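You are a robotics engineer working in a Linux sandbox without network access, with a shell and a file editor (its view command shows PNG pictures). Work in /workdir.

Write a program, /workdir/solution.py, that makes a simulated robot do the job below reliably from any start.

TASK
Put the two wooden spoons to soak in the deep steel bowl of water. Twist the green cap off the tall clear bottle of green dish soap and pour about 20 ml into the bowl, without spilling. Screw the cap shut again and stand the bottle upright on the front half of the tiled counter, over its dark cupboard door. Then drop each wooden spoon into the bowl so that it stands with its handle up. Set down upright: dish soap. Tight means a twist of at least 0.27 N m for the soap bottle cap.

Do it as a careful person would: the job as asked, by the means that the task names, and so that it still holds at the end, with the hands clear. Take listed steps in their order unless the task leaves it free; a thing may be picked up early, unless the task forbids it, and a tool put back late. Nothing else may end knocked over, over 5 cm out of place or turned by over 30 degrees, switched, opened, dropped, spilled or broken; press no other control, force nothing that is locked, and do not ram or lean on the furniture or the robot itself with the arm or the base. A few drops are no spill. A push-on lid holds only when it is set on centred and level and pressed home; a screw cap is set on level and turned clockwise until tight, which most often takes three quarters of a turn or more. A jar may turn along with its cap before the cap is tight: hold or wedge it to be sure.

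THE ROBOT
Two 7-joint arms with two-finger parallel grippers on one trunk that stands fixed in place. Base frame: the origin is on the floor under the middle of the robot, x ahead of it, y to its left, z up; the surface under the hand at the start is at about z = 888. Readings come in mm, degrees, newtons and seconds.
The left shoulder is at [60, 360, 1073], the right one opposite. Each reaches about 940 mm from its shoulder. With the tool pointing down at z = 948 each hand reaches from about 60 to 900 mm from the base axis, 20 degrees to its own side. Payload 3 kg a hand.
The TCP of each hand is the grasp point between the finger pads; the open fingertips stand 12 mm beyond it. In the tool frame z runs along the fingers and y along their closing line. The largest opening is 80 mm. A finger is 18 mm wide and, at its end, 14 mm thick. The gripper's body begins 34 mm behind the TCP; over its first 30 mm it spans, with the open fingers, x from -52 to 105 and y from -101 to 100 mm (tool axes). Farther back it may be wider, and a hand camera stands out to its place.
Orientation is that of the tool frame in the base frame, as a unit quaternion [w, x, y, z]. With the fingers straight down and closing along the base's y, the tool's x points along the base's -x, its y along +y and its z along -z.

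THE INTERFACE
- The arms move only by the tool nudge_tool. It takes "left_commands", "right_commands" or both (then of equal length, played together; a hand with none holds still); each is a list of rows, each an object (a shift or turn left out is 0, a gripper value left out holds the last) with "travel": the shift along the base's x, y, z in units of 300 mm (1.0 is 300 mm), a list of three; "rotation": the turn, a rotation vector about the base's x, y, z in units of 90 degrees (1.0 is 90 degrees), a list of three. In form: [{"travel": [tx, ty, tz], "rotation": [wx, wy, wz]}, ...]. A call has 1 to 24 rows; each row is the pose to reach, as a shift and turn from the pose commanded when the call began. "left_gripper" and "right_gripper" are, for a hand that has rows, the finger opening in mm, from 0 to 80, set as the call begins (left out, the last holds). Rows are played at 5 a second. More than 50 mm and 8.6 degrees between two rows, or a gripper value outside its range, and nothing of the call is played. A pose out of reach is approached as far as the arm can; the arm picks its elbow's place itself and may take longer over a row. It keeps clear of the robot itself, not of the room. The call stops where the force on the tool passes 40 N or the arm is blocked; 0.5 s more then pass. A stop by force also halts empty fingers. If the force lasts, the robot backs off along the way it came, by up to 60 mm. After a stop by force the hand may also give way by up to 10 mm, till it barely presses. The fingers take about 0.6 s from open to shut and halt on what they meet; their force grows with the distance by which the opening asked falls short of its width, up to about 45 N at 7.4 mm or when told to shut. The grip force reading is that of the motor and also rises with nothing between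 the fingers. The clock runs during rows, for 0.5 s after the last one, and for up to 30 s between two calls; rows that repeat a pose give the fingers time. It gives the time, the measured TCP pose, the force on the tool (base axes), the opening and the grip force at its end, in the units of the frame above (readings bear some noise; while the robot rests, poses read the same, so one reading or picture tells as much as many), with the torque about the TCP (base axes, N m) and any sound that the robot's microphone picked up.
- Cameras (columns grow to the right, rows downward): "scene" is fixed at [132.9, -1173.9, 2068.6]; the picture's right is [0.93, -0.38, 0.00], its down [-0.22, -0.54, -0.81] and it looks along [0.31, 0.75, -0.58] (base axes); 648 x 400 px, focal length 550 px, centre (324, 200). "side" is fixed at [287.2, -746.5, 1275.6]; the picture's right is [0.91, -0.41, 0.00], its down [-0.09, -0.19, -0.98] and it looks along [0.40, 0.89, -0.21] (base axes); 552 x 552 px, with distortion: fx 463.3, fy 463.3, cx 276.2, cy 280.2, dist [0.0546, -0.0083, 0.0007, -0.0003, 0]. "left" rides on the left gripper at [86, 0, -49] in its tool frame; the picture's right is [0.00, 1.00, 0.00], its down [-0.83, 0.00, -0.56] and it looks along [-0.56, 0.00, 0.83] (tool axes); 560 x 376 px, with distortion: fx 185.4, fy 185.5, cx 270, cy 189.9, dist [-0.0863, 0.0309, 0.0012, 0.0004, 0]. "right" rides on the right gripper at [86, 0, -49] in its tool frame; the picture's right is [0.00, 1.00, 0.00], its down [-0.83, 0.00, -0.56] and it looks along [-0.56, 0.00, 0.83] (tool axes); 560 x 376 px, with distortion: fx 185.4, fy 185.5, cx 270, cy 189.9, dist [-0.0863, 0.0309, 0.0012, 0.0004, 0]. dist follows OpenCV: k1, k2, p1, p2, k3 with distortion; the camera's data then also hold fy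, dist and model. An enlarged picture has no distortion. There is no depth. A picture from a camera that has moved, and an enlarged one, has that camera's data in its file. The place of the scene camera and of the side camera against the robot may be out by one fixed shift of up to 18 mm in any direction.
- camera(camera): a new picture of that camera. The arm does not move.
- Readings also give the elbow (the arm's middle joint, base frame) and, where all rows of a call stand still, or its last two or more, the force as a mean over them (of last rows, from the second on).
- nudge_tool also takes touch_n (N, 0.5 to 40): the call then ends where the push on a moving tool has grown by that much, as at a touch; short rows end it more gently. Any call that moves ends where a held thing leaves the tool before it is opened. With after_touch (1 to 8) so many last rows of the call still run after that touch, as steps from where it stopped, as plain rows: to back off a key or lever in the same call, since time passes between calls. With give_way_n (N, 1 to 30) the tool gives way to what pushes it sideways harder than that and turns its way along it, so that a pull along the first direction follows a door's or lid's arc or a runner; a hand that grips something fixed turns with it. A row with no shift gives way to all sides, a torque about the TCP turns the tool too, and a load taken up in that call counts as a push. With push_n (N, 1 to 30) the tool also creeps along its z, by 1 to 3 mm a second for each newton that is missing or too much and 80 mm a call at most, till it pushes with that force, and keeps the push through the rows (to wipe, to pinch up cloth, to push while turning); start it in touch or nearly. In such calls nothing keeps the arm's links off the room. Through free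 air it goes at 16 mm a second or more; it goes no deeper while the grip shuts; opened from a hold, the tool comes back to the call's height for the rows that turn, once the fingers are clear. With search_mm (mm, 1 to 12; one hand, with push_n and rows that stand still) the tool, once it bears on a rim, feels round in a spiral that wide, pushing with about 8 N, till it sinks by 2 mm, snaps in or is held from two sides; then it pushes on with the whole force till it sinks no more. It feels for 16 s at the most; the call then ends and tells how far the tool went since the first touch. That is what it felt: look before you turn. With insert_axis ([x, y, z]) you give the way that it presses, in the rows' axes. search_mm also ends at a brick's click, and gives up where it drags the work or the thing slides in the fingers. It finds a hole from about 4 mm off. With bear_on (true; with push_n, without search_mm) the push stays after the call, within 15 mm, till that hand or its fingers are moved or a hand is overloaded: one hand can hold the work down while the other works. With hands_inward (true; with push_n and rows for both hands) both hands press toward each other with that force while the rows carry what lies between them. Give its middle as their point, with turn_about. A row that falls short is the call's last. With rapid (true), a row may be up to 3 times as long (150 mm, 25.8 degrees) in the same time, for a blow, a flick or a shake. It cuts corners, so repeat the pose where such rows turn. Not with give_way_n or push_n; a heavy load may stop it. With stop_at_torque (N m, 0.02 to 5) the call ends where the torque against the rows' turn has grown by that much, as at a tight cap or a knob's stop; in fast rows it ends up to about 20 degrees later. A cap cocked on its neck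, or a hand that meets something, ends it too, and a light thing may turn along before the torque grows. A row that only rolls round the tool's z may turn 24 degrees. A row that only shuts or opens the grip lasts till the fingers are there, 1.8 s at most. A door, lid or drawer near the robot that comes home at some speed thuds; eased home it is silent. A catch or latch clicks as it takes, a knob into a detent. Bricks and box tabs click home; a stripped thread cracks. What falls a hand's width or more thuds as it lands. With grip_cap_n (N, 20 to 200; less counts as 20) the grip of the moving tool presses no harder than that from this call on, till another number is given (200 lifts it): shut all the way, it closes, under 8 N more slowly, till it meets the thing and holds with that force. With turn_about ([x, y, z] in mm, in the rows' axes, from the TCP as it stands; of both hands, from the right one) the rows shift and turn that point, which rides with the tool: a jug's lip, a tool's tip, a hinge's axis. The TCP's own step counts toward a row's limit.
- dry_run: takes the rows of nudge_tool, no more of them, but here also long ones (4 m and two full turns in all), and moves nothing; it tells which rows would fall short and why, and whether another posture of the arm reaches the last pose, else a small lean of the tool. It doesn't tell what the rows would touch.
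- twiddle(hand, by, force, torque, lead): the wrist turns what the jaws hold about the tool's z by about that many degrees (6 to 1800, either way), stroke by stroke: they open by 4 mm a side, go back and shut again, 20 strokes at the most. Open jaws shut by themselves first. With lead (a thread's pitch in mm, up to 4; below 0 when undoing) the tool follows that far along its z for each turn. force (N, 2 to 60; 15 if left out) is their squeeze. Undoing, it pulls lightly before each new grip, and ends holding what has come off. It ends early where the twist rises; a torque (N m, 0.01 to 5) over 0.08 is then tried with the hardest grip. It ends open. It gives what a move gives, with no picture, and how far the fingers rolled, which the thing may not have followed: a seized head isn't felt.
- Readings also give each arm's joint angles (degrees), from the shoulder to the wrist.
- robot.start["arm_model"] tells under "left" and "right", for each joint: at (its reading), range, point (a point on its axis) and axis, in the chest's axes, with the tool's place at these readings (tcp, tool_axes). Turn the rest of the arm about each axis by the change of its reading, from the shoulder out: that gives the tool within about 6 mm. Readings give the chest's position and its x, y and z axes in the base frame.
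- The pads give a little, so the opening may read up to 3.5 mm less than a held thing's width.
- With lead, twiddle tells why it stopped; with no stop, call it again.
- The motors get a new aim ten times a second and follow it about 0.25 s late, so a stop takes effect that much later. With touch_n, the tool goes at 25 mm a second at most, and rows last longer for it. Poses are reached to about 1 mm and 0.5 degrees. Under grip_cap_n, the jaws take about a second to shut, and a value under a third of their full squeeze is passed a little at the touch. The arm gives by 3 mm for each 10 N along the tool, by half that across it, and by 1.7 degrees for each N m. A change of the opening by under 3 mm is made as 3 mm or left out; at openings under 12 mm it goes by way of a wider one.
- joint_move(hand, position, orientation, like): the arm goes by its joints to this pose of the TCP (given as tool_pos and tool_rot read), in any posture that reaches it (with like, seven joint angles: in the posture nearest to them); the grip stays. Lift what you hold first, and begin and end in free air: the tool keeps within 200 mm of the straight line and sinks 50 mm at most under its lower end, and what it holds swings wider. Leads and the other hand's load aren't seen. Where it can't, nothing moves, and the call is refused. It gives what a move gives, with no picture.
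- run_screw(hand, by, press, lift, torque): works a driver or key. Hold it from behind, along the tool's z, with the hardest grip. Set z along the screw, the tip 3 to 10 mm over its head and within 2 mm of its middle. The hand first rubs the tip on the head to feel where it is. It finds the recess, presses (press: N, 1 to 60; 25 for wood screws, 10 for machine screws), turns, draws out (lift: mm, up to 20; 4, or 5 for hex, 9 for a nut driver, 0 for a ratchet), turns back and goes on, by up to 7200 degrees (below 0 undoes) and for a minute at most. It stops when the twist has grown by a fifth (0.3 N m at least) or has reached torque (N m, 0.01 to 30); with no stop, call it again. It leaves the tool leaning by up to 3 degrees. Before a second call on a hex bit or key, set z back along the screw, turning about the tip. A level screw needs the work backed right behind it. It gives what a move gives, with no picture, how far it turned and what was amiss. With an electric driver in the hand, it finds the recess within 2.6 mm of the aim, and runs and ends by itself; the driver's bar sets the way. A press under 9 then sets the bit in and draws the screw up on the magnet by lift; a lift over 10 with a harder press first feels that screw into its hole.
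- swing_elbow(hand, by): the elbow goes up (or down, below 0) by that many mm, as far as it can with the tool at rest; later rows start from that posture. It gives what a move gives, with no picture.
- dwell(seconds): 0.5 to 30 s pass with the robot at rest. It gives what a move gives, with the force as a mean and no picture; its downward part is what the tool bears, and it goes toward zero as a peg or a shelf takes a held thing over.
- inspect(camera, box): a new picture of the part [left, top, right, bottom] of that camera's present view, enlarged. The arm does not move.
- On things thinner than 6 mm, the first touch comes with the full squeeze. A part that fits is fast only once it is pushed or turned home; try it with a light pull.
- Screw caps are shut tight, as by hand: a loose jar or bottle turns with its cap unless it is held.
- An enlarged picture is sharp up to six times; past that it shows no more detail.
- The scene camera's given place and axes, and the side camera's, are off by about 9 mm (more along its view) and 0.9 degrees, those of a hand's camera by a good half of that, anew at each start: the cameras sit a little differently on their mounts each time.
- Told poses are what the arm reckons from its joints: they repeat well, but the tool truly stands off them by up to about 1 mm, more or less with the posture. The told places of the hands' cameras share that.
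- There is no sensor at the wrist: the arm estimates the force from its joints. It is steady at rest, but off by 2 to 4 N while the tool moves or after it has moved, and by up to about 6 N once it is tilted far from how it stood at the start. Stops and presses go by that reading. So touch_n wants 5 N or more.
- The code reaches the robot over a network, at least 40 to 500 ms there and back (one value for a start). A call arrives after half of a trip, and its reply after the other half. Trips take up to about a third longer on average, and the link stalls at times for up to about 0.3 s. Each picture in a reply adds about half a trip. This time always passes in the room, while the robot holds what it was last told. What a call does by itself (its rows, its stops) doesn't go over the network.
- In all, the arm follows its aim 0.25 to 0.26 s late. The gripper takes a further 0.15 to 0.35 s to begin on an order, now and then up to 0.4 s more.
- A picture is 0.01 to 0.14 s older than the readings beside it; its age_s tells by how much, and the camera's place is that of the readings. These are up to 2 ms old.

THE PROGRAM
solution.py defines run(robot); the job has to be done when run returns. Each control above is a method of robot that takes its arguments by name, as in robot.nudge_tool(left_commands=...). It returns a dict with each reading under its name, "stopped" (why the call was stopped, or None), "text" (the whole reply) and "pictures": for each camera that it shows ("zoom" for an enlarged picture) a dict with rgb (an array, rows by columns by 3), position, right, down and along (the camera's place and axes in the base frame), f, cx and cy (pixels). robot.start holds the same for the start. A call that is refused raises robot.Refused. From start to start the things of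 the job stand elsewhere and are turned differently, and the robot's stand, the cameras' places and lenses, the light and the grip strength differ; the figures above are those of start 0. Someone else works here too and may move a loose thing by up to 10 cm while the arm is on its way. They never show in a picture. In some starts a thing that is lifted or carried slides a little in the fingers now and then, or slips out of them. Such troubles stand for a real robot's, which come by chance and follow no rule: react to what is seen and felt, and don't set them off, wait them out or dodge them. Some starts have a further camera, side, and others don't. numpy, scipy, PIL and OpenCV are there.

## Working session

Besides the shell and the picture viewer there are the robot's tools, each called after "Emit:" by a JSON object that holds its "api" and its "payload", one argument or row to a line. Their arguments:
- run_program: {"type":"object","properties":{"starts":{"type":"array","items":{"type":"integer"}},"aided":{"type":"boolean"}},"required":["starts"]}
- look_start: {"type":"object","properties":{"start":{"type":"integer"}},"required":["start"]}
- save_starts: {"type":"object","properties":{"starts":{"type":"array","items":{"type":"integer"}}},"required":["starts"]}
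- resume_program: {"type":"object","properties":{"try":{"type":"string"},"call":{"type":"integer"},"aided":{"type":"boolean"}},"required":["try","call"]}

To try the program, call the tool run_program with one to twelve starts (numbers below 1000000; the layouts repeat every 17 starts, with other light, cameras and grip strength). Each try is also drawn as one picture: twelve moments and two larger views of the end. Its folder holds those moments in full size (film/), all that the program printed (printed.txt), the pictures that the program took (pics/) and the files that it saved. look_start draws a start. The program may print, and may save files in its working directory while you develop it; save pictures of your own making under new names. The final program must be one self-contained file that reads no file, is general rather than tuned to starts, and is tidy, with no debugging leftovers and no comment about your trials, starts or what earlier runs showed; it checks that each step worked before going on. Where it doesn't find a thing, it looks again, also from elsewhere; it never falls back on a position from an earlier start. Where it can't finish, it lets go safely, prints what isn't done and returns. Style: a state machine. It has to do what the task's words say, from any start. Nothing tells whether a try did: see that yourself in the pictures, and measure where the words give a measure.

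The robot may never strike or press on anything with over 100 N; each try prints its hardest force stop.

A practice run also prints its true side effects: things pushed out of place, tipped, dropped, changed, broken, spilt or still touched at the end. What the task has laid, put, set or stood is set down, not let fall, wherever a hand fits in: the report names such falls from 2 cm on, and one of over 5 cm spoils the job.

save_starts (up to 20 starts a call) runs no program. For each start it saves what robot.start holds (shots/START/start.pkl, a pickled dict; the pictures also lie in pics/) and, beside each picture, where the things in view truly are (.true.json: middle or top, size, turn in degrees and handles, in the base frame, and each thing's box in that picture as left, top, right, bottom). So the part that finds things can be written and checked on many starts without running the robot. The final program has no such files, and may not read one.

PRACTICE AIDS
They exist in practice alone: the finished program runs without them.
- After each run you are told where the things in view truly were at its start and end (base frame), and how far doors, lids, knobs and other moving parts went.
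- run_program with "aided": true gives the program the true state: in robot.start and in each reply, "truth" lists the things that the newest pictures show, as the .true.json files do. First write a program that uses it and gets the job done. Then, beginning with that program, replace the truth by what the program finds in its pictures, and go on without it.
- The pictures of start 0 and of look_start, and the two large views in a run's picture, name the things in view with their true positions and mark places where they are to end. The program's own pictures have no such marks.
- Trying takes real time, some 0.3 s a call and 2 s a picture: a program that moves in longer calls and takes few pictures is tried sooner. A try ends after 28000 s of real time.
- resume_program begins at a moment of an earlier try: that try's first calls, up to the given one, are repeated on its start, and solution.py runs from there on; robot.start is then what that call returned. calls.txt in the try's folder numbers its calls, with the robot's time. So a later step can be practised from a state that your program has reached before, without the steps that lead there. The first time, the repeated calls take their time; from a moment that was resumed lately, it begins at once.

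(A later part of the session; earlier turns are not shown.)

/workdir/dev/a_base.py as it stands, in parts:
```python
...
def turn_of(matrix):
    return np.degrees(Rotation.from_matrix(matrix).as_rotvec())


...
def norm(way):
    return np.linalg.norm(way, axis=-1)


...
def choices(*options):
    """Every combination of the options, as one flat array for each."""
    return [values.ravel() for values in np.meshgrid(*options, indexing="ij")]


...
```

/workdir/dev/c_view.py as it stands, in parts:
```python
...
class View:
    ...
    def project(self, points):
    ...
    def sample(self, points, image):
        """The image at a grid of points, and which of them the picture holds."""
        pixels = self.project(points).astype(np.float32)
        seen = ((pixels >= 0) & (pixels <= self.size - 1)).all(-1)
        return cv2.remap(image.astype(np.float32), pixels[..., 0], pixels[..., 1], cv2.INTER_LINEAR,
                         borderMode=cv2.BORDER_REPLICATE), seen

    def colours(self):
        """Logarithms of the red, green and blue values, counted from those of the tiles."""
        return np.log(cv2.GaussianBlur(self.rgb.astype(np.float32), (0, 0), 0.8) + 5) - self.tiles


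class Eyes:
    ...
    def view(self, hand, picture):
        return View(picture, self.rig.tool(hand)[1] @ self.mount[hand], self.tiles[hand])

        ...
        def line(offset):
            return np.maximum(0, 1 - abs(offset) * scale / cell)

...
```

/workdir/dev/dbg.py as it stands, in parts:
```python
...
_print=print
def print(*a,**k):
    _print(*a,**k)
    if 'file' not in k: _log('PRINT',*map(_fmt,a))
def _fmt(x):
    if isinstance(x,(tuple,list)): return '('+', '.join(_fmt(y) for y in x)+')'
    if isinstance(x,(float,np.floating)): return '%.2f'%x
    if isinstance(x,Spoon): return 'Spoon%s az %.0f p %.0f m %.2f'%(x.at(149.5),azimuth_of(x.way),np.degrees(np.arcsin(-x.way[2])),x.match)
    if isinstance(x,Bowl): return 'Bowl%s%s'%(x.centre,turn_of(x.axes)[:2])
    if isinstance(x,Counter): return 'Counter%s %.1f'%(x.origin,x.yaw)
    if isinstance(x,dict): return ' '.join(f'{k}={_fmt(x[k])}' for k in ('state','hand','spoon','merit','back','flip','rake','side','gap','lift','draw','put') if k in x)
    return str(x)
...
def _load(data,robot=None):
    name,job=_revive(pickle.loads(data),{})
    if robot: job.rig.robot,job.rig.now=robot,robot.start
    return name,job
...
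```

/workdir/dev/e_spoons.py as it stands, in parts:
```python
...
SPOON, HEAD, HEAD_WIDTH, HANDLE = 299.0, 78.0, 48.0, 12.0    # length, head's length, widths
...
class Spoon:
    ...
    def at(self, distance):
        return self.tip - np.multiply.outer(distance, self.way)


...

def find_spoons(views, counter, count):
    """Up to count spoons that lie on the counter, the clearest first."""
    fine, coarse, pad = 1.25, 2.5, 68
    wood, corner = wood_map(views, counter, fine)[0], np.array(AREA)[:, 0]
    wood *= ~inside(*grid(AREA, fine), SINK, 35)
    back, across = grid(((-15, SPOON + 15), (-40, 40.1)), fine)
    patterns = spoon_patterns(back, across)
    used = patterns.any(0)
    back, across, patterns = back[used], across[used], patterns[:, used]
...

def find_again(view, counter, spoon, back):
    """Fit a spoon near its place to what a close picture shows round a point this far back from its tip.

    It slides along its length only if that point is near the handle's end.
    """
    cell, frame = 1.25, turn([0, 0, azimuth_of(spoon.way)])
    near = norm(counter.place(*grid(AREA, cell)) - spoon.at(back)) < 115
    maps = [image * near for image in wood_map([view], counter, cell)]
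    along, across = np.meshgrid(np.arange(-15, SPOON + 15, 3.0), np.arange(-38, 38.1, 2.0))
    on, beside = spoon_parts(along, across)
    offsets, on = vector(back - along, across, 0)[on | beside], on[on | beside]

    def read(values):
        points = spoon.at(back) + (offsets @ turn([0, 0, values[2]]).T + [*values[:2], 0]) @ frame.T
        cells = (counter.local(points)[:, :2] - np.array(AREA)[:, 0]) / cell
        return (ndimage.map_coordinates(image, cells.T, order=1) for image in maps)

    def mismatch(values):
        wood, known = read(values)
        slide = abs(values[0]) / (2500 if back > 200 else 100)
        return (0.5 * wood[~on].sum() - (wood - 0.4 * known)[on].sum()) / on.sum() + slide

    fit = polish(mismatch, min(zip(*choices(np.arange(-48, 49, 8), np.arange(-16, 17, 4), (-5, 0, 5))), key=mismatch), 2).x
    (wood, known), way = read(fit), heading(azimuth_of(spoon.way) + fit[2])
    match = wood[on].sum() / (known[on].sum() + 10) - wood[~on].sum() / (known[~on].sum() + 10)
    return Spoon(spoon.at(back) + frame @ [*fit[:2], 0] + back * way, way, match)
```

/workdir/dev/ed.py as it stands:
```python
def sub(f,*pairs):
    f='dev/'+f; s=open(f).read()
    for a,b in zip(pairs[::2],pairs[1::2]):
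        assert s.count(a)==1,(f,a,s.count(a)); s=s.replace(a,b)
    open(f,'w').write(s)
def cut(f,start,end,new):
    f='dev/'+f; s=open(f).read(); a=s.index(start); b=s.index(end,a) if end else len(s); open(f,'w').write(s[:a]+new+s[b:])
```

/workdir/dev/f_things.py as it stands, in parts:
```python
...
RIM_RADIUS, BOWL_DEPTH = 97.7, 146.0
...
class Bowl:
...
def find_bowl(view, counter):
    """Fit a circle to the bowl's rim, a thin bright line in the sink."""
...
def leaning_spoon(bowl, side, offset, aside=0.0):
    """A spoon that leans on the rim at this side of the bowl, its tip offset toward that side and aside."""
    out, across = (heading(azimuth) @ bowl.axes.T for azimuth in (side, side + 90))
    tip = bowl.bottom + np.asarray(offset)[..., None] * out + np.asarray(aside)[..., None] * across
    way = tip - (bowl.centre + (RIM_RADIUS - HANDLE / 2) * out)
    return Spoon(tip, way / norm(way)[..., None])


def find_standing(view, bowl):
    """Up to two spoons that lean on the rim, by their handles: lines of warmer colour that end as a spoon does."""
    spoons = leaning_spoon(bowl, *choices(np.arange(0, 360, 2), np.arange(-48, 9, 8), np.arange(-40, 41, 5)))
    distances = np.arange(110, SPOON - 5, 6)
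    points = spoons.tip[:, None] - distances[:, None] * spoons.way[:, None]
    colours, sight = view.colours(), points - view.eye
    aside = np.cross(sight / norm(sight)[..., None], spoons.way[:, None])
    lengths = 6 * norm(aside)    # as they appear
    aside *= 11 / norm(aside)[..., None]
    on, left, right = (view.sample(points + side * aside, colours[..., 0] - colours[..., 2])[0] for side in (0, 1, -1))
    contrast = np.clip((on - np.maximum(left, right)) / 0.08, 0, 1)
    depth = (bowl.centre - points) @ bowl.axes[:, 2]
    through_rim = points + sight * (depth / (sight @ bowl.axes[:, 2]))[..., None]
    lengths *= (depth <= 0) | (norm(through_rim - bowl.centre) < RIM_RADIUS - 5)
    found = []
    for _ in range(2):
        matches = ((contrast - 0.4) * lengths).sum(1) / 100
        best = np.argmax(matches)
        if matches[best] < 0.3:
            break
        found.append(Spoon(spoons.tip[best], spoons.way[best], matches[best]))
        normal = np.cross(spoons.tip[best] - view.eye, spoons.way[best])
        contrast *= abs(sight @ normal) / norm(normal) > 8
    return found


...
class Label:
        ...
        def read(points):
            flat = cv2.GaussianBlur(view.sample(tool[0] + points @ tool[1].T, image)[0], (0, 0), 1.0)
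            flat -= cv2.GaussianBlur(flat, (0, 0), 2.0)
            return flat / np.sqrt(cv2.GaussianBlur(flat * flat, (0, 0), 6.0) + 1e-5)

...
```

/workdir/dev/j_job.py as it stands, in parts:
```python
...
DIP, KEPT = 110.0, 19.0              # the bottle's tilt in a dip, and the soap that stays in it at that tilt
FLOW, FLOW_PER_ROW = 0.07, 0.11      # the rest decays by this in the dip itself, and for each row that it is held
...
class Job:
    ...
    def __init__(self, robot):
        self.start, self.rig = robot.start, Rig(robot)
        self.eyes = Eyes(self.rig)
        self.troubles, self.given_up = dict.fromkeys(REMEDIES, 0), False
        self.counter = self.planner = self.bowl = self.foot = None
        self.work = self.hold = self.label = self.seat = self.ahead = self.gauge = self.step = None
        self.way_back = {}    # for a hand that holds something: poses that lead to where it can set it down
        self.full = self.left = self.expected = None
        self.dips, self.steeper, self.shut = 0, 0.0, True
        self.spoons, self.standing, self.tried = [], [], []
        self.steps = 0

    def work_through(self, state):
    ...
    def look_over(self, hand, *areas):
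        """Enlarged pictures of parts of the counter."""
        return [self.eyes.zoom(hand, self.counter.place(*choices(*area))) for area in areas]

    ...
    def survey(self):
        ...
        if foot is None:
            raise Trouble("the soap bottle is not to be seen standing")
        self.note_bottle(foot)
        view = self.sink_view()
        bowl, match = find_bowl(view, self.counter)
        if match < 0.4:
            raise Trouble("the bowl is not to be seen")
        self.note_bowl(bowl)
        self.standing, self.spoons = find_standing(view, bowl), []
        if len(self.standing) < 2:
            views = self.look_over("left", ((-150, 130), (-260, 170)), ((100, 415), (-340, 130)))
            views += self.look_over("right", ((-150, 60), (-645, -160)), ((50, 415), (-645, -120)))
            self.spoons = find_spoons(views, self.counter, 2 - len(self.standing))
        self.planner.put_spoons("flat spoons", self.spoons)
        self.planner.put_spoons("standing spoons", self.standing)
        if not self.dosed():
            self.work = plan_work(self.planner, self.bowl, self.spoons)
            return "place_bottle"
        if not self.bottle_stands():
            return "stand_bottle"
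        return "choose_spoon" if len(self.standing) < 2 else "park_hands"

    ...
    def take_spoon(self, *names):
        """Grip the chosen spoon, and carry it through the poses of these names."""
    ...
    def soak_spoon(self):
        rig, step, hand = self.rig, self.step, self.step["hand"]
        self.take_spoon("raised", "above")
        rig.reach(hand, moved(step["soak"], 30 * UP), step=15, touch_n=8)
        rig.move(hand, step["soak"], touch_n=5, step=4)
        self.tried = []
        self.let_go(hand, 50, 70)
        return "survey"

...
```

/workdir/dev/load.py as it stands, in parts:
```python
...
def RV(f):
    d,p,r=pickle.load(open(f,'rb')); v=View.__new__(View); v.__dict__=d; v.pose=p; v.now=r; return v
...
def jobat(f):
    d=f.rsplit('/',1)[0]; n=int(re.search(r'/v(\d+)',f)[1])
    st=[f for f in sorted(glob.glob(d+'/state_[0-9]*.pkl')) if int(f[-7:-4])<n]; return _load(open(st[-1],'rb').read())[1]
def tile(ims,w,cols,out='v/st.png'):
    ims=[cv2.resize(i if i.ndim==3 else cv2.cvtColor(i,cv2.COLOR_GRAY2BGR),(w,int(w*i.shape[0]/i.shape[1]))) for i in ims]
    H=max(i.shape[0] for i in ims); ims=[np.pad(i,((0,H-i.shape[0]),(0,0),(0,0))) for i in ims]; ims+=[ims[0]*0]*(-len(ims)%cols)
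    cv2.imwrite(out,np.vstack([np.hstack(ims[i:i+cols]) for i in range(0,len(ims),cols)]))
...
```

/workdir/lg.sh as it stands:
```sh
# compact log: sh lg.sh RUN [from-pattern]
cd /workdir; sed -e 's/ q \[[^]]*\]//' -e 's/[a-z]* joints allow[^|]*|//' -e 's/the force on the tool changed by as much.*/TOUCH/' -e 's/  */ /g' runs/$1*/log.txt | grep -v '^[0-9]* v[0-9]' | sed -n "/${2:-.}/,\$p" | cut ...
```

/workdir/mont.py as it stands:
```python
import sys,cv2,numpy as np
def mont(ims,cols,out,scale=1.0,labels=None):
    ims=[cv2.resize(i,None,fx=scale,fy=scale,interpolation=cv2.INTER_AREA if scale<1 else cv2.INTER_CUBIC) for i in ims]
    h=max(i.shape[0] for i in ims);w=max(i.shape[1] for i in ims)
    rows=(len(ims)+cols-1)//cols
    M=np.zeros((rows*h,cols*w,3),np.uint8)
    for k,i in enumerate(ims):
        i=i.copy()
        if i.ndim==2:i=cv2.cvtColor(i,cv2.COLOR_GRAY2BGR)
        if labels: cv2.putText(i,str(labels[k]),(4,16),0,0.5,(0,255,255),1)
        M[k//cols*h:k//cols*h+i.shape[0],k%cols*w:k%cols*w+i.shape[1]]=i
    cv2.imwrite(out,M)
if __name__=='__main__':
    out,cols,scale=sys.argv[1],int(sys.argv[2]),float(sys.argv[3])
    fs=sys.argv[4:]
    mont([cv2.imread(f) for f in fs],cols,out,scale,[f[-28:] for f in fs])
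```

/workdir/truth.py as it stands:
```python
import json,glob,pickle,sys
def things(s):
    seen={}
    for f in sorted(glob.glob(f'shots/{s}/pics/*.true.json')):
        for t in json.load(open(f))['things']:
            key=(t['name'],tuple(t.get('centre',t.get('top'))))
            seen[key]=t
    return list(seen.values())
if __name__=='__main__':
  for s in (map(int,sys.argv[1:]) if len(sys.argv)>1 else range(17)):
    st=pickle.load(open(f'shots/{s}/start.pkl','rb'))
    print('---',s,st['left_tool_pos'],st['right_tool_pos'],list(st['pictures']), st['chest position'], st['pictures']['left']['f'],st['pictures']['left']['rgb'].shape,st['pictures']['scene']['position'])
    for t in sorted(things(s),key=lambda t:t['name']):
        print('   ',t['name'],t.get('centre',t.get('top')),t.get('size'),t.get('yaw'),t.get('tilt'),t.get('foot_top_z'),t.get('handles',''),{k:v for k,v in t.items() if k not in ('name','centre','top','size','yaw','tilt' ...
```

```bash
cd /workdir && for d in runs/034* runs/032*; do echo -n "${d:5} "; grep find_standing $d/log.txt | sed 's/Spoon\[[^]]*\]//g; s/find_standing//; s/ [0-9.]*s$//; s/az //g; s/ p / /g' | tr -s ' ' | tr -d '\n'; echo; done; sh lg.sh 034_start2043 "===== soak" 200 | tail -22; sh lg.sh 034_start1031 "===== choose" 200 | grep -v "^[0-9]" | cut -c1-200 | tail -60
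```

```text
034_start1024  () () () () ( -110 59 m 0.83) ( -105 63 m 0.83) ( -108 63 m 0.82) ( -119 66 m 0.85, -103 65 m 0.84)
034_start1031  () () ( -145 47 m 0.89) ( -145 47 m 0.82) ( -145 47 m 0.68) ( -149 46 m 0.69) ( -124 55 m 0.62) ( -149 47 m 0.63) ( -145 47 m 0.70, -133 55 m 0.35)
034_start1032  () () () ( -150 54 m 0.83) ( -150 54 m 0.81) ( -133 64 m 0.77, -103 65 m 0.64)
034_start1033  () () () ( -152 46 m 0.85) ( -150 47 m 0.83) ( -82 62 m 0.85, -150 48 m 0.79)
034_start1034  () () ( -132 57 m 0.99) ( -132 57 m 0.98) ( -132 57 m 1.00) ( -95 65 m 0.83, -126 58 m 0.79)
034_start1035  () () () ( -150 48 m 0.77) ( -149 47 m 0.84) ( -96 64 m 0.81, -150 46 m 0.79)
034_start1036  () () ( -105 65 m 0.80) ( -96 67 m 0.78) ( -102 64 m 0.82, -58 61 m 0.73)
034_start2040  () () ( -108 64 m 0.77) ( -108 64 m 0.77) ( -112 64 m 0.86, -54 58 m 0.73)
034_start2041  () () () ( -112 55 m 0.85) ( -120 57 m 0.83) ( -120 56 m 0.81) ( -79 60 m 0.84, -120 57 m 0.83)
034_start2042  () () ( -110 55 m 0.79) ( -108 64 m 0.76) ( -68 62 m 0.82, -112 57 m 0.81)
034_start2043  () () ( -135 56 m 0.89, -122 68 m 0.55)
034_start2045  () () ( -146 47 m 0.95) ( -146 47 m 0.97) ( -83 62 m 0.84, -147 51 m 0.81)
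032_start1020  () () ( -114 57 m 0.80) ( -110 67 m 0.79) ( -114 64 m 0.87, -54 58 m 0.73)
032_start1021  () () ( -102 66 m 0.83) ( -109 62 m 0.82) ( -97 68 m 0.78, -47 57 m 0.67)
032_start1022  () () ( -102 65 m 0.84) ( -113 59 m 0.81) ( -106 65 m 0.78) ( -124 62 m 0.82, -121 55 m 0.82)
032_start1023  () () ( -129 56 m 0.95) ( -124 57 m 1.00) ( -132 54 m 1.01, -134 54 m 0.91)
032_start1024  () () () () () () ()
032_start1025  () () () () () ( -134 57 m 0.78) ( -137 60 m 0.82) ( -139 52 m 0.85) ( -154 50 m 0.75) ( -138 60 m 0.80) ( -156 45 m 0.82) ( -141 62 m 0.84)
032_start1026  () () ( -115 59 m 0.95) ( -115 59 m 0.94) ( -114 61 m 0.79) ( -118 57 m 0.78) ( -115 57 m 0.99) ( -98 64 m 0.83, -133 62 m 0.78)
032_start1027  () () ( -104 64 m 0.80) ( -103 64 m 0.79) ( -109 62 m 0.75, -43 56 m 0.65)
032_start1028  () () () ( -111 64 m 0.84) ( -111 64 m 0.87) ( -112 62 m 0.84, -65 59 m 0.82)
032_start1029  () () () ( -138 56 m 0.82) ( -139 54 m 0.83) ( -139 55 m 0.87, -71 61 m 0.84)
032_start1030  () () () () ( -132 55 m 0.85) ( -118 61 m 0.89) ( -132 55 m 0.88, -61 58 m 0.79)
032_start1031  () () () () () () ()
127 t257 nudge r [ 866.6 -51.9 1225.3 41.3 53.1] F [-0.3 -0.5 0.8] w 11.3 
 truth ('spoon', ([835, -79, 1117], -139, 65))
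128 t265 nudge r {'touch_n': 8} [ 866. -51.4 1060.9 41.3 52.7] F [-0.7 0.5 1.4] w 11.3 
 truth ('bottle', ([1060, 328, 1008], 170, 0)) ('spoon', ([833, -79, 953], -139, 65))
129 t267 nudge r {'touch_n': 5} [ 865.5 -51.2 1030.1 41.8 52.8] F [-0.2 0.7 1.2] w 11.3 
 truth ('spoon', ([833, -79, 922], -139, 65))
130 t269 nudge r {'right_gripper': 17.3} [ 865.5 -51.3 1030.3 41.8 52.8] F [-0.8 1.1 1.5] w 17.6 
 truth ('r bowl', ([786, -138, 835], -87, 9)) ('spoon', ([825, -85, 888], -136, 58))
131 t270 nudge r {'right_gripper': 50.0} [ 865.5 -51.4 1030.3 41.8 52.8] F [-0.7 1. 1.4] w 50.3 
 truth ('spoon', ([824, -85, 888], -135, 59))
132 t272 nudge r [ 824.2 -89.3 1072.1 41.8 52.8] F [ 0.6 -0.5 1.8] w 50.3 
===== survey 132
133 t275 nudge r [ 624.7 -151.8 1238.8 0.2 -0.1] F [ 0.5 -0.7 0.7] w 50.3 
134 t277 joint r {'position': [624.7, -151.8, 1238.8], 'orientation': [-0.001, -0.002, 1.0, -0.001], 'like': [22.9, -11.7, 7.7, 100.2, 1.6, 91.3, 30.5]} [ 624.6 -151.6 1239.3 0.2 -0.1] F [-1.5 -0.3 0.
135 t280 nudge l [ 625.6 157.3 1238.7 359.8 0.1] F [0.3 0.5 0.4] w 69.8 
 find_foot [657.6 307.7 888. ] 0.1s
 find_bowl (Bowl[ 782.6 -132.7 913.2][ 7.5 -4.1], 0.80) 0.3s
 find_standing (Spoon[825.1 -84. 887.3] az -135 p 56 m 0.89, Spoon[846.1 -78.8 907. ] az -122 p 68 m 0.55) 0.6s
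===== park_hands 138
139 t285 nudge l [ 329.7 400.4 1299.6 360.1 -0.1] F [ 0.8 0.9 -0.9] w 69.8 
140 t289 nudge r [ 330. -450.5 1299.4 0.2 -0.1] F [-0.2 -1.3 0.6] w 50.3 
PRINT Done, with 18 ml of soap.
===== shift_spoon 145
 truth ('bottle', ([1078, 278, 1008], 170, 0))
 find_again Spoon[910.5 74.4 894. ] az 179 p -0 m 0.69 0.4s
 find_again Spoon[911.4 73.9 894. ] az 179 p -0 m 0.58 0.4s
 truth ('spoon', ([908, 75, 896], 179, 1))
 truth ('spoon', ([907, 74, 950], 179, 1))
 truth ('spoon', ([634, 32, 950], -90, 1))
 truth ('spoon', ([635, 33, 896], -90, 1))
 truth ('spoon', ([635, 33, 896], -90, 0))
===== survey 158
 find_foot [697.4 272.2 888. ] 0.2s
 find_bowl (Bowl[ 850.5 -182.3 911.6][7.2 4.6], 0.72) 0.4s
 find_standing (Spoon[ 885.1 -137. 876.1] az -145 p 47 m 0.82) 0.7s
 find_spoons (Spoon[636.9 29.1 894. ] az -90 p -0 m 0.76) 1.5s
===== choose_spoon 168
 plan_spoons state=soak_spoon hand=right spoon=Spoon[636.9 29.1 894. ] az -90 p -0 m 0.76 merit=0.74 back=230 flip=-1 rake=0 side=75 gap=20 1.9s
===== soak_spoon 170
 find_again Spoon[637.9 29.1 894. ] az -90 p -0 m 0.84 0.4s
 find_again Spoon[635.6 27.7 894. ] az -92 p -0 m 0.71 0.3s
 truth ('spoon', ([638, 33, 896], -90, 1))
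 truth ('spoon', ([638, 32, 956], -90, 1))
 truth ('spoon', ([868, -110, 1113], -118, 61))
 truth ('spoon', ([869, -112, 1113], -118, 61))
 truth ('bottle', ([1078, 278, 1008], 170, 0)) ('spoon', ([868, -112, 989], -117, 61))
 truth ('spoon', ([869, -110, 958], -118, 62))
 truth ('spoon', ([893, -136, 882], -142, 55)) ('spoon', ([884, -132, 888], -132, 54))
===== survey 185
 find_foot [697.4 272.2 888. ] 0.1s
 find_bowl (Bowl[ 850.1 -182.6 912.2][7.3 4.8], 0.72) 0.4s
 find_standing (Spoon[ 882.1 -135.2 877. ] az -145 p 47 m 0.68) 0.9s
 find_spoons () 1.1s
===== choose_spoon 194
PRINT choose spoon: a spoon is not to be seen
===== survey 194
 find_foot [697.4 280.2 888. ] 0.1s
 find_bowl (Bowl[ 850. -181.2 912.9][7. 4.9], 0.71) 0.4s
 find_standing (Spoon[ 882.3 -134.4 877.2] az -149 p 46 m 0.69) 0.7s
 find_spoons () 1.3s
===== choose_spoon 203
PRINT choose spoon: a spoon is not to be seen
===== survey 203
 find_foot [697.4 276.2 888. ] 0.1s
 find_bowl (Bowl[ 849.5 -183.3 911.9][7.2 4.8], 0.71) 0.5s
 find_standing (Spoon[ 891.2 -127.6 885.3] az -124 p 55 m 0.62) 0.6s
 find_spoons () 0.9s
===== choose_spoon 212
PRINT choose spoon: a spoon is not to be seen
===== survey 212
 find_foot [701.4 284.2 888. ] 0.1s
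 find_bowl (Bowl[ 850.1 -181.9 912.1][7.2 4.6], 0.70) 0.4s
 find_standing (Spoon[ 882.6 -135. 876.7] az -149 p 47 m 0.63) 0.6s
 find_spoons () 1.2s
===== choose_spoon 221
PRINT choose spoon: a spoon is not to be seen
===== survey 221
 find_foot [697.4 272.2 888. ] 0.2s
 find_bowl (Bowl[ 850.6 -182.5 911.1][7.3 4.5], 0.72) 0.6s
 find_standing (Spoon[ 882.8 -135. 876.2] az -145 p 47 m 0.70, Spoon[ 885.1 -120.7 887.2] az -133 p 55 m 0.35) 0.6s
===== park_hands 226
PRINT Done, with 18 ml of soap.
```

```bash
cd /workdir && cat > dev/t13.py <<'EOF'
exec(open('dev/load.py').read())
ims=[]
for f in sys.argv[1:]:
    d,n=f.split('/'); f=sorted(glob.glob(f'runs/{d}/v*_r_sink_view.pkl'))[int(n)]
    v=RV(f); j=jobat(f); b,m=find_bowl(v,j.counter); S=find_standing(v,b)
    im=v.rgb[...,::-1].copy(); c=v.colours(); w=np.clip((c[...,0]-c[...,2])*300+100,0,255).astype(np.uint8); w=cv2.cvtColor(w,cv2.COLOR_GRAY2BGR)
    for s in S:
        p=v.project(s.at(np.array([110,SPOON]))).astype(int); cv2.line(w,tuple(p[0]),tuple(p[1]),(0,0,255),1)
    ims+=[im,w]; _print(f,im.shape,_fmt(S))
tile(ims,660,2)
EOF
python3 dev/t13.py 034_start2043/-1 034_start1031/-5
```

```text
runs/034_start2043/v138_r_sink_view.pkl (375, 560, 3) (Spoon[825.1 -84.  887.3] az -135 p 56 m 0.89, Spoon[846.1 -78.8 907. ] az -122 p 68 m 0.55)
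runs/034_start1031/v190_r_sink_view.pkl (375, 560, 3) (Spoon[ 882.1 -135.2  877. ] az -145 p 47 m 0.68)
```

View /workdir/v/st.png

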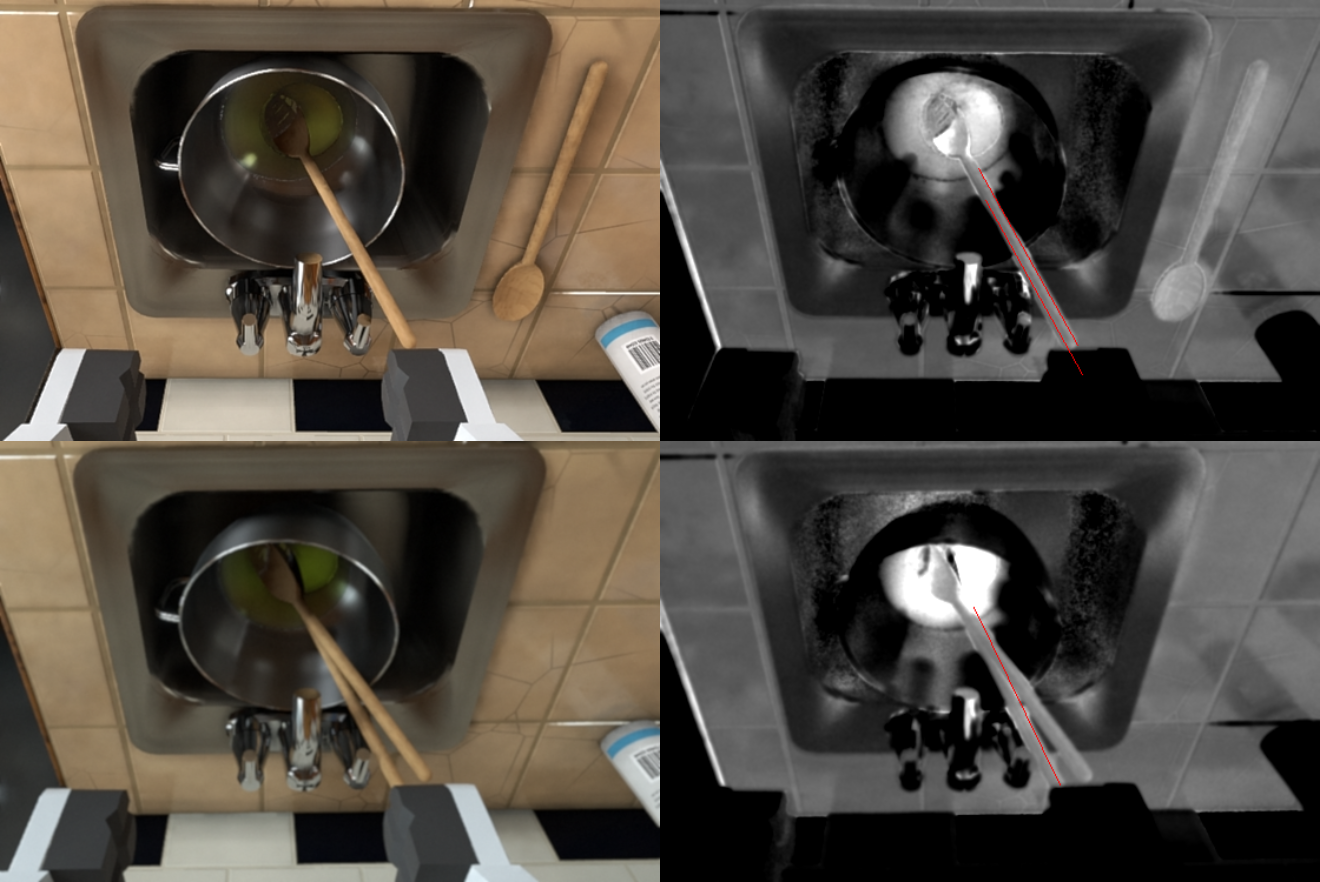

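```bash
cd /workdir && cat > dev/t14.py <<'EOF'
exec(open('dev/load.py').read())
import os
if not os.path.exists('/tmp/stand.pkl'):
    D=[]
    for d in sorted(glob.glob('runs/03[0234]*')):
        log=open(d+'/log.txt').read().split('\n'); drops=1 if '033' in d else 0; state=''
        for l in log:
            if l.startswith('====='):
                if state=='soak_spoon' and 'survey' in l: drops+=1
                state=l.split()[1]
            m=re.match(r'\d+ (v\d+_r_sink_view)',l)
            if m and state=='survey' and '032_start1024' not in d and '032_start1031' not in d:
                f=f'{d}/{m[1]}.pkl'; v=RV(f); j=jobat(f); b,_=find_bowl(v,j.counter); D.append((f,b.centre,turn_of(b.axes)[:2],drops))
    pickle.dump(D,open('/tmp/stand.pkl','wb'))
D=pickle.load(open('/tmp/stand.pkl','rb'))
def find2(view,bowl,lo,hi,side,gap):
    spoons = leaning_spoon(bowl, *choices(np.arange(0, 360, 2), np.arange(-48, 9, 8), np.arange(-40, 41, 5)))
    distances = np.arange(110, SPOON - 5, 6)
    points = spoons.tip[:, None] - distances[:, None] * spoons.way[:, None]
    red,green,blue=np.moveaxis(view.colours(),-1,0); sight=points-view.eye
    wood=np.clip((red-blue-lo)/(hi-lo),0,1)*(red-green>0.15*(red-blue))
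    aside = np.cross(sight / norm(sight)[..., None], spoons.way[:, None])
    lengths = 6 * norm(aside)
    aside /= norm(aside)[..., None]
    S=lambda o: view.sample(points+o*aside,wood)[0]
    contrast=(S(-3.5)+S(3.5))/2-side*(S(-11)+S(11))/2
    depth = (bowl.centre - points) @ bowl.axes[:, 2]
    through_rim = points + sight * (depth / (sight @ bowl.axes[:, 2]))[..., None]
    lengths *= (depth <= 0) | (norm(through_rim - bowl.centre) < RIM_RADIUS - 5)
    out=[]
    for _ in range(3):
        matches = ((contrast - 0.4) * lengths).sum(1) / 100
        best = np.argmax(matches); out.append(matches[best])
        normal = np.cross(spoons.tip[best] - view.eye, spoons.way[best])
        contrast = np.where(abs(sight @ normal) / norm(normal) > gap,contrast,0.3)
    return out
for P in eval(sys.argv[1]):
    T,F=[],[]
    for f,c,t,n in D[::int(sys.argv[2])]:
        m=find2(RV(f),Bowl(c,t),*P)
        if n: T.append((round(m[n-1],2),f[5:24]))
        F.append((round(m[n],2),f[5:24]))
    _print(P,len(T),len(F),'\n  true',[f'{a:.2f} {b}' for a,b in sorted(T)[:9]],'\n  false',[f'{a:.2f} {b}' for a,b in sorted(F)[-5:]],flush=True)
EOF
time python3 dev/t14.py "[(0.0,0.12,0.4,10),(0.04,0.14,0.3,10)]" 1
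```

```text
Traceback (most recent call last):
  File "/workdir/dev/t14.py", line 42, in <module>
    F.append((round(m[n],2),f[5:24]))
                    ~^^^
IndexError: list index out of range

real	3m0.980s
user	2m24.535s
sys	0m39.033s
```

```bash
cd /workdir && python3 - <<'EOF'
import pickle
D=pickle.load(open('/tmp/stand.pkl','rb'))
print(len(D),[(f,n) for f,c,t,n in D if n>2])
D=[(f,c,t,n) for f,c,t,n in D if not f.startswith('runs/030_start11') and n<=2]
# keep all with spoons, a third of the empty ones
D=[d for i,d in enumerate(D) if d[3] or i%3==0]
pickle.dump(D,open('/tmp/stand.pkl','wb')); print(len(D))
EOF
(python3 dev/t14.py "[(0.0,0.12,0.4,10)]" 1 & python3 dev/t14.py "[(0.04,0.14,0.3,10)]" 1; wait)
```

```text
179 [('runs/034_start1033/v246_r_sink_view.pkl', 3)]
128
(0.04, 0.14, 0.3, 10) 105 128 
  true ['-0.17 034_start1033/v144_', '-0.17 034_start1033/v168_', '-0.12 034_start1033/v021_', '-0.07 034_start2041/v222_', '-0.06 034_start2041/v196_', '-0.05 030_start6/v167_r_s', '-0.03 032_start1026/v138_', '-0.03 032_start1030/v207_', '-0.03 032_start1030/v232_'] 
  false ['0.06 034_start1035/v182_', '0.07 033_start1025/v008_', '0.08 032_start1025/v236_', '0.08 033_start1025/v033_', '0.08 034_start1034/v234_']
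(0.0, 0.12, 0.4, 10) 105 128 
  true ['-0.17 034_start1033/v144_', '-0.17 034_start1033/v168_', '-0.12 034_start1033/v021_', '0.00 032_start1026/v241_', '-0.00 034_start1033/v196_', '0.03 034_start1033/v221_', '0.05 034_start2041/v196_', '0.05 034_start2041/v222_', '0.07 030_start6/v167_r_s'] 
  false ['0.06 032_start1025/v225_', '0.06 033_start1025/v033_', '0.06 034_start1034/v234_', '0.07 033_start1025/v008_', '0.11 030_start5/v209_r_s']
```

```bash
cd /workdir && python3 - <<'EOF'
import pickle
D=pickle.load(open('/tmp/stand.pkl','rb'))
D=[(f,c,t,n-1 if '034_start1033' in f else n) for f,c,t,n in D]
pickle.dump(D,open('/tmp/stand.pkl','wb'))
s=open('dev/t14.py').read()
a,b=s.index('def find2'),s.index('for P in eval')
s=s[:a]+'''def find2(view,bowl,inner,outer,gap,mix):
    spoons = leaning_spoon(bowl, *choices(np.arange(0, 360, 2), np.arange(-48, 9, 8), np.arange(-40, 41, 5)))
    distances = np.arange(110, SPOON - 5, 6)
    points = spoons.tip[:, None] - distances[:, None] * spoons.way[:, None]
    red,green,blue=np.moveaxis(view.colours(),-1,0); sight=points-view.eye
    aside = np.cross(sight / norm(sight)[..., None], spoons.way[:, None])
    lengths = 6 * norm(aside)
    aside /= norm(aside)[..., None]
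    S=lambda o: view.sample(points+o*aside,red-blue)[0]
    on=np.minimum(S(-inner),S(inner)); l,r=S(-outer),S(outer)
    contrast=(1-mix)*np.clip((on-np.maximum(l,r))/0.08,0,1)+mix*np.clip((on-np.minimum(l,r))/0.08,0,1)*(on>0.05)
    depth = (bowl.centre - points) @ bowl.axes[:, 2]
    through_rim = points + sight * (depth / (sight @ bowl.axes[:, 2]))[..., None]
    lengths *= (depth <= 0) | (norm(through_rim - bowl.centre) < RIM_RADIUS - 5)
    out=[]
    for _ in range(3):
        matches = ((contrast - 0.4) * lengths).sum(1) / 100
        best = np.argmax(matches); out.append(matches[best])
        normal = np.cross(spoons.tip[best] - view.eye, spoons.way[best])
        contrast = np.where(abs(sight @ normal) / norm(normal) > gap,contrast,0.3)
    return out
'''+s[b:]
open('dev/t14.py','w').write(s)
EOF
(python3 dev/t14.py "[(2,11,10,0),(2,11,10,0.5)]" 1 & python3 dev/t14.py "[(2.5,11,9,0.35),(1.5,10,11,0.35)]" 1; wait)
```

```text
(2, 11, 10, 0) 102 128 
  true ['0.09 034_start1031/v217_', '0.16 034_start1031/v208_', '0.17 034_start1031/v199_', '0.28 034_start1031/v190_', '0.30 034_start1031/v226_', '0.56 033_start1025/v059_', '0.58 030_start6/v193_r_s', '0.58 033_start1025/v008_', '0.60 034_start1032/v217_'] 
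  false ['0.15 034_start1033/v196_', '0.15 034_start1035/v157_', '0.17 034_start1031/v208_', '0.19 034_start1032/v217_', '0.20 034_start1031/v139_']
(2.5, 11, 9, 0.35) 102 128 
  true ['0.19 034_start1031/v217_', '0.23 034_start1031/v199_', '0.29 034_start1031/v190_', '0.30 034_start1031/v208_', '0.32 034_start1031/v226_', '0.45 034_start1032/v191_', '0.49 033_start1025/v008_', '0.52 030_start10/v162_r_', '0.52 034_start1032/v217_'] 
  false ['0.11 032_start1025/v225_', '0.11 034_start1035/v157_', '0.12 034_start1031/v217_', '0.12 034_start1033/v196_', '0.14 034_start1031/v139_']
(2, 11, 10, 0.5) 102 128 
  true ['0.28 034_start1031/v217_', '0.33 034_start1031/v199_', '0.33 034_start1031/v226_', '0.38 034_start1031/v208_', '0.43 034_start1031/v190_', '0.43 034_start1032/v191_', '0.50 030_start10/v138_r_', '0.51 032_start1026/v192_', '0.52 032_start1026/v175_'] 
  false ['0.12 030_start15/v272_r_', '0.12 032_start1025/v203_', '0.12 034_start1031/v217_', '0.13 034_start1031/v139_', '0.13 034_start1031/v164_']
(1.5, 10, 11, 0.35) 102 128 
  true ['0.20 034_start1031/v226_', '0.21 034_start1031/v190_', '0.28 034_start1031/v208_', '0.32 034_start1031/v217_', '0.37 034_start1031/v199_', '0.52 030_start10/v162_r_', '0.55 034_start1035/v208_', '0.56 034_start1032/v217_', '0.57 032_start1026/v175_'] 
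  false ['0.13 030_start15/v272_r_', '0.13 034_start1031/v164_', '0.13 034_start1031/v208_', '0.14 034_start1031/v139_', '0.15 030_start5/v183_r_s']
```

```bash
cd /workdir && python3 - <<'EOF'
exec(open('dev/ed.py').read())
sub('f_things.py','''    aside *= 11 / norm(aside)[..., None]
    on, left, right = (view.sample(points + side * aside, colours[..., 0] - colours[..., 2])[0] for side in (0, 1, -1))
    contrast = np.clip((on - np.maximum(left, right)) / 0.08, 0, 1)
''','''    aside /= norm(aside)[..., None]
    left, *on, right = (view.sample(points + mm * aside, colours[..., 0] - colours[..., 2])[0] for mm in (-11, -2, 2, 11))
    on = np.minimum(*on)
    contrast = (np.clip((on - np.maximum(left, right)) / 0.08, 0, 1)    # one side may be the other handle
                + np.clip((on - np.minimum(left, right)) / 0.08, 0, 1) * (on > 0.05)) / 2
''','''        if matches[best] < 0.3:''','''        if matches[best] < 0.22:''','''        contrast *= abs(sight @ normal) / norm(normal) > 8
''','''        contrast = np.where(abs(sight @ normal) / norm(normal) > 10, contrast, 0.3)
''')
sub('j_job.py','''        self.standing, self.spoons = find_standing(view, bowl), []
        if len(self.standing) < 2:
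            views = self.look_over("left", ((-150, 130), (-260, 170)), ((100, 415), (-340, 130)))
            views += self.look_over("right", ((-150, 60), (-645, -160)), ((50, 415), (-645, -120)))
            self.spoons = find_spoons(views, self.counter, 2 - len(self.standing))
''','''        views = self.look_over("left", ((-150, 130), (-260, 170)), ((100, 415), (-340, 130)))
        views += self.look_over("right", ((-150, 60), (-645, -160)), ((50, 415), (-645, -120)))
        lying, standing = find_spoons(views, self.counter, 2), find_standing(view, bowl)[:self.dropped]
        clearest = sorted(lying + standing, key=lambda spoon: spoon.match)[-2:]
        self.spoons, self.standing = ([spoon for spoon in spoons if spoon in clearest] for spoons in (lying, standing))
''','''        self.steps = 0
''','''        self.steps = self.dropped = 0
''','''        self.take_spoon("raised", "above")
''','''        self.take_spoon("raised", "above")
        self.dropped += 1
''')
EOF
cat > dev/t15.py <<'EOF'
exec(open('dev/load.py').read())
src=open('dev/e_spoons.py').read(); exec(src[src.index('def find_spoons'):src.index('def find_again')].replace('< 0.33','< -1'))
D=pickle.load(open('/tmp/stand.pkl','rb')); T,F=[],[]
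for f,c,t,n in D[int(sys.argv[1])::2]:
    d=f.rsplit('/',1)[0]; k=int(re.search(r'/v(\d+)',f)[1])
    fs=[g for i in range(1,5) for g in glob.glob(f'{d}/v{k+i:03d}_*look_over.pkl')]
    if len(fs)<4: continue
    m=[s.match for s in find_spoons([RV(g) for g in fs],jobat(f).counter,3-n)]
    if n<2: T.append((m[1-n],f[5:24]))
    F.append((m[2-n],f[5:24]))
_print(len(T),'true',[f'{a:.2f} {b}' for a,b in sorted(T)[:5]],'\n  false',[f'{a:.2f} {b}' for a,b in sorted(F)[-5:]])
EOF
(python3 dev/t15.py 0 & python3 dev/t15.py 1; wait); sh lg.sh 034_start1035 "===== soak" 200 | grep -B9 -A6 "met something" | cut -c1-260
```

```text
43 true ['0.52 030_start6/v122_r_s', '0.60 032_start1026/v192_', '0.61 032_start1026/v156_', '0.70 034_start1032/v191_', '0.71 034_start1032/v117_'] 
  false ['0.21 034_start1032/v117_', '0.21 034_start1031/v199_', '0.21 030_start10/v138_r_', '0.22 034_start1031/v217_', '0.23 034_start1031/v113_']
53 true ['0.48 030_start6/v167_r_s', '0.55 032_start1026/v175_', '0.61 032_start1026/v138_', '0.68 034_start2043/v112_', '0.69 032_start1023/v112_'] 
  false ['0.21 032_start1026/v175_', '0.21 034_start1031/v139_', '0.21 030_start6/v167_r_s', '0.21 034_start1031/v190_', '0.22 034_start1032/v166_']
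===== soak_spoon 118
119 t244 nudge r {'right_gripper': 45.0} [ 578.3 -119.9 1013. -86.8 -12.2] F [-0.4 -0.3 1. ] w 44.6 
 find_again Spoon[570.8 -20.2 894. ] az 95 p -0 m 0.75 0.2s
121 t246 nudge r [ 579. -120.4 928.1 -85.7 -12.3] F [ 0.5 -0.9 0.3] w 44.6 
 truth ('spoon', ([597, -85, 896], 94, 0))
 find_again Spoon[590.5 -12.4 894. ] az 94 p -0 m 0.55 0.3s
123 t248 nudge r {'touch_n': 8} [ 578.5 -120.1 913.5 -85.2 -12.1] F [0.7 0.3 3.4] w 44.6 stopped in row 5 (right hand): TOUCH
 truth ('spoon', ([597, -85, 896], 94, 2))
PRINT soak spoon: the fingers met something above the counter
===== free_hands 123
124 t249 nudge r {'right_gripper': 80.0} [ 578.4 -120.1 913.5 -85.1 -11.6] F [0.6 0.3 2. ] w 79.8 
 truth ('spoon', ([597, -85, 896], 94, 0))
125 t252 nudge r [ 579.6 -138.8 1001.5 -85.3 -11.7] F [ 0.6 -0.4 1. ] w 79.8 
===== survey 125
126 t255 nudge r [ 618.8 -153.8 1238.6 -0.1 -0. ] F [ 0.5 0.7 -0.1] w 79.8 
```

```bash
cd /workdir; python3 - <<'EOF'
exec(open('dev/load.py').read())
for d in sorted(glob.glob('runs/03[24]*')):
    out=[]
    for f in sorted(glob.glob(d+'/state_*.pkl')):
        n,j=_load(open(f,'rb').read())
        if n=='bring_back': loose=j.left-KEPT; rows=(-np.log(1-(j.left-j.expected)/loose)-FLOW)/FLOW_PER_ROW; out.append('%.1f rows %.0f piv %.1f'%(j.left,rows,j.label.pivot)); a=j.left
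        if n=='gauge_soap' and out: pass
        if n in('close_bottle','pour') and out: out.append('-> %.1f poured %.1f decay %.2f'%(j.left,j.full-j.left,-np.log((j.left-KEPT)/loose)))
    _print(d[5:],*out)
EOF
```

```text
032_start1020 59.5 rows 5 piv 0.1 -> 41.5 poured 17.9 decay 0.59
032_start1021 59.2 rows 5 piv -0.1 -> 41.3 poured 18.0 decay 0.59
032_start1022 58.5 rows 6 piv 0.0 -> 38.6 poured 19.8 decay 0.70
032_start1023 59.0 rows 5 piv -0.1 -> 41.3 poured 17.7 decay 0.58
032_start1024
032_start1025 59.3 rows 5 piv -0.1 -> 40.6 poured 18.7 decay 0.62
032_start1026 61.3 rows 5 piv -0.3 -> 42.1 poured 19.2 decay 0.61
032_start1027 59.8 rows 5 piv -0.0 -> 42.0 poured 17.8 decay 0.57
032_start1028 59.0 rows 5 piv -0.2 -> 42.1 poured 16.9 decay 0.55 42.1 rows -0 piv -0.0 -> 41.6 poured 17.4 decay 0.02 41.6 rows 0 piv -0.6 -> 41.3 poured 17.6 decay 0.01
032_start1029 59.1 rows 5 piv 0.1 -> 42.3 poured 16.8 decay 0.54 42.3 rows 1 piv 0.1 -> 40.6 poured 18.4 decay 0.07
032_start1030 58.8 rows 6 piv -0.1 -> 38.7 poured 20.1 decay 0.70
032_start1031
034_start1024 59.0 rows 5 piv -0.2 -> 40.8 poured 18.2 decay 0.61
034_start1031 59.8 rows 5 piv 0.2 -> 41.9 poured 18.0 decay 0.58
034_start1032 60.1 rows 5 piv -0.1 -> 42.3 poured 17.8 decay 0.57
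034_start1033 60.2 rows 5 piv 0.4 -> 43.3 poured 16.8 decay 0.53 43.3 rows 0 piv 2.0 -> 42.7 poured 17.5 decay 0.03
034_start1034 59.0 rows 5 piv 0.5 -> 41.7 poured 17.4 decay 0.57 41.7 rows -0 piv -0.0 -> 41.1 poured 18.0 decay 0.03
034_start1035 60.1 rows 5 piv 0.2 -> 42.0 poured 18.0 decay 0.58
034_start1036 60.6 rows 5 piv -0.1 -> 41.3 poured 19.3 decay 0.62
034_start2040 60.0 rows 5 piv -1.0 -> 44.2 poured 15.8 decay 0.49 44.2 rows 1 piv -0.0 -> 41.9 poured 18.1 decay 0.09
034_start2041 59.6 rows 5 piv 1.8 -> 41.0 poured 18.6 decay 0.61
034_start2042 58.7 rows 6 piv 0.0 -> 36.8 poured 21.9 decay 0.80
034_start2043 60.0 rows 5 piv 0.0 -> 41.8 poured 18.2 decay 0.59
034_start2045 58.7 rows 6 piv 0.2 -> 38.2 poured 20.5 decay 0.73
```

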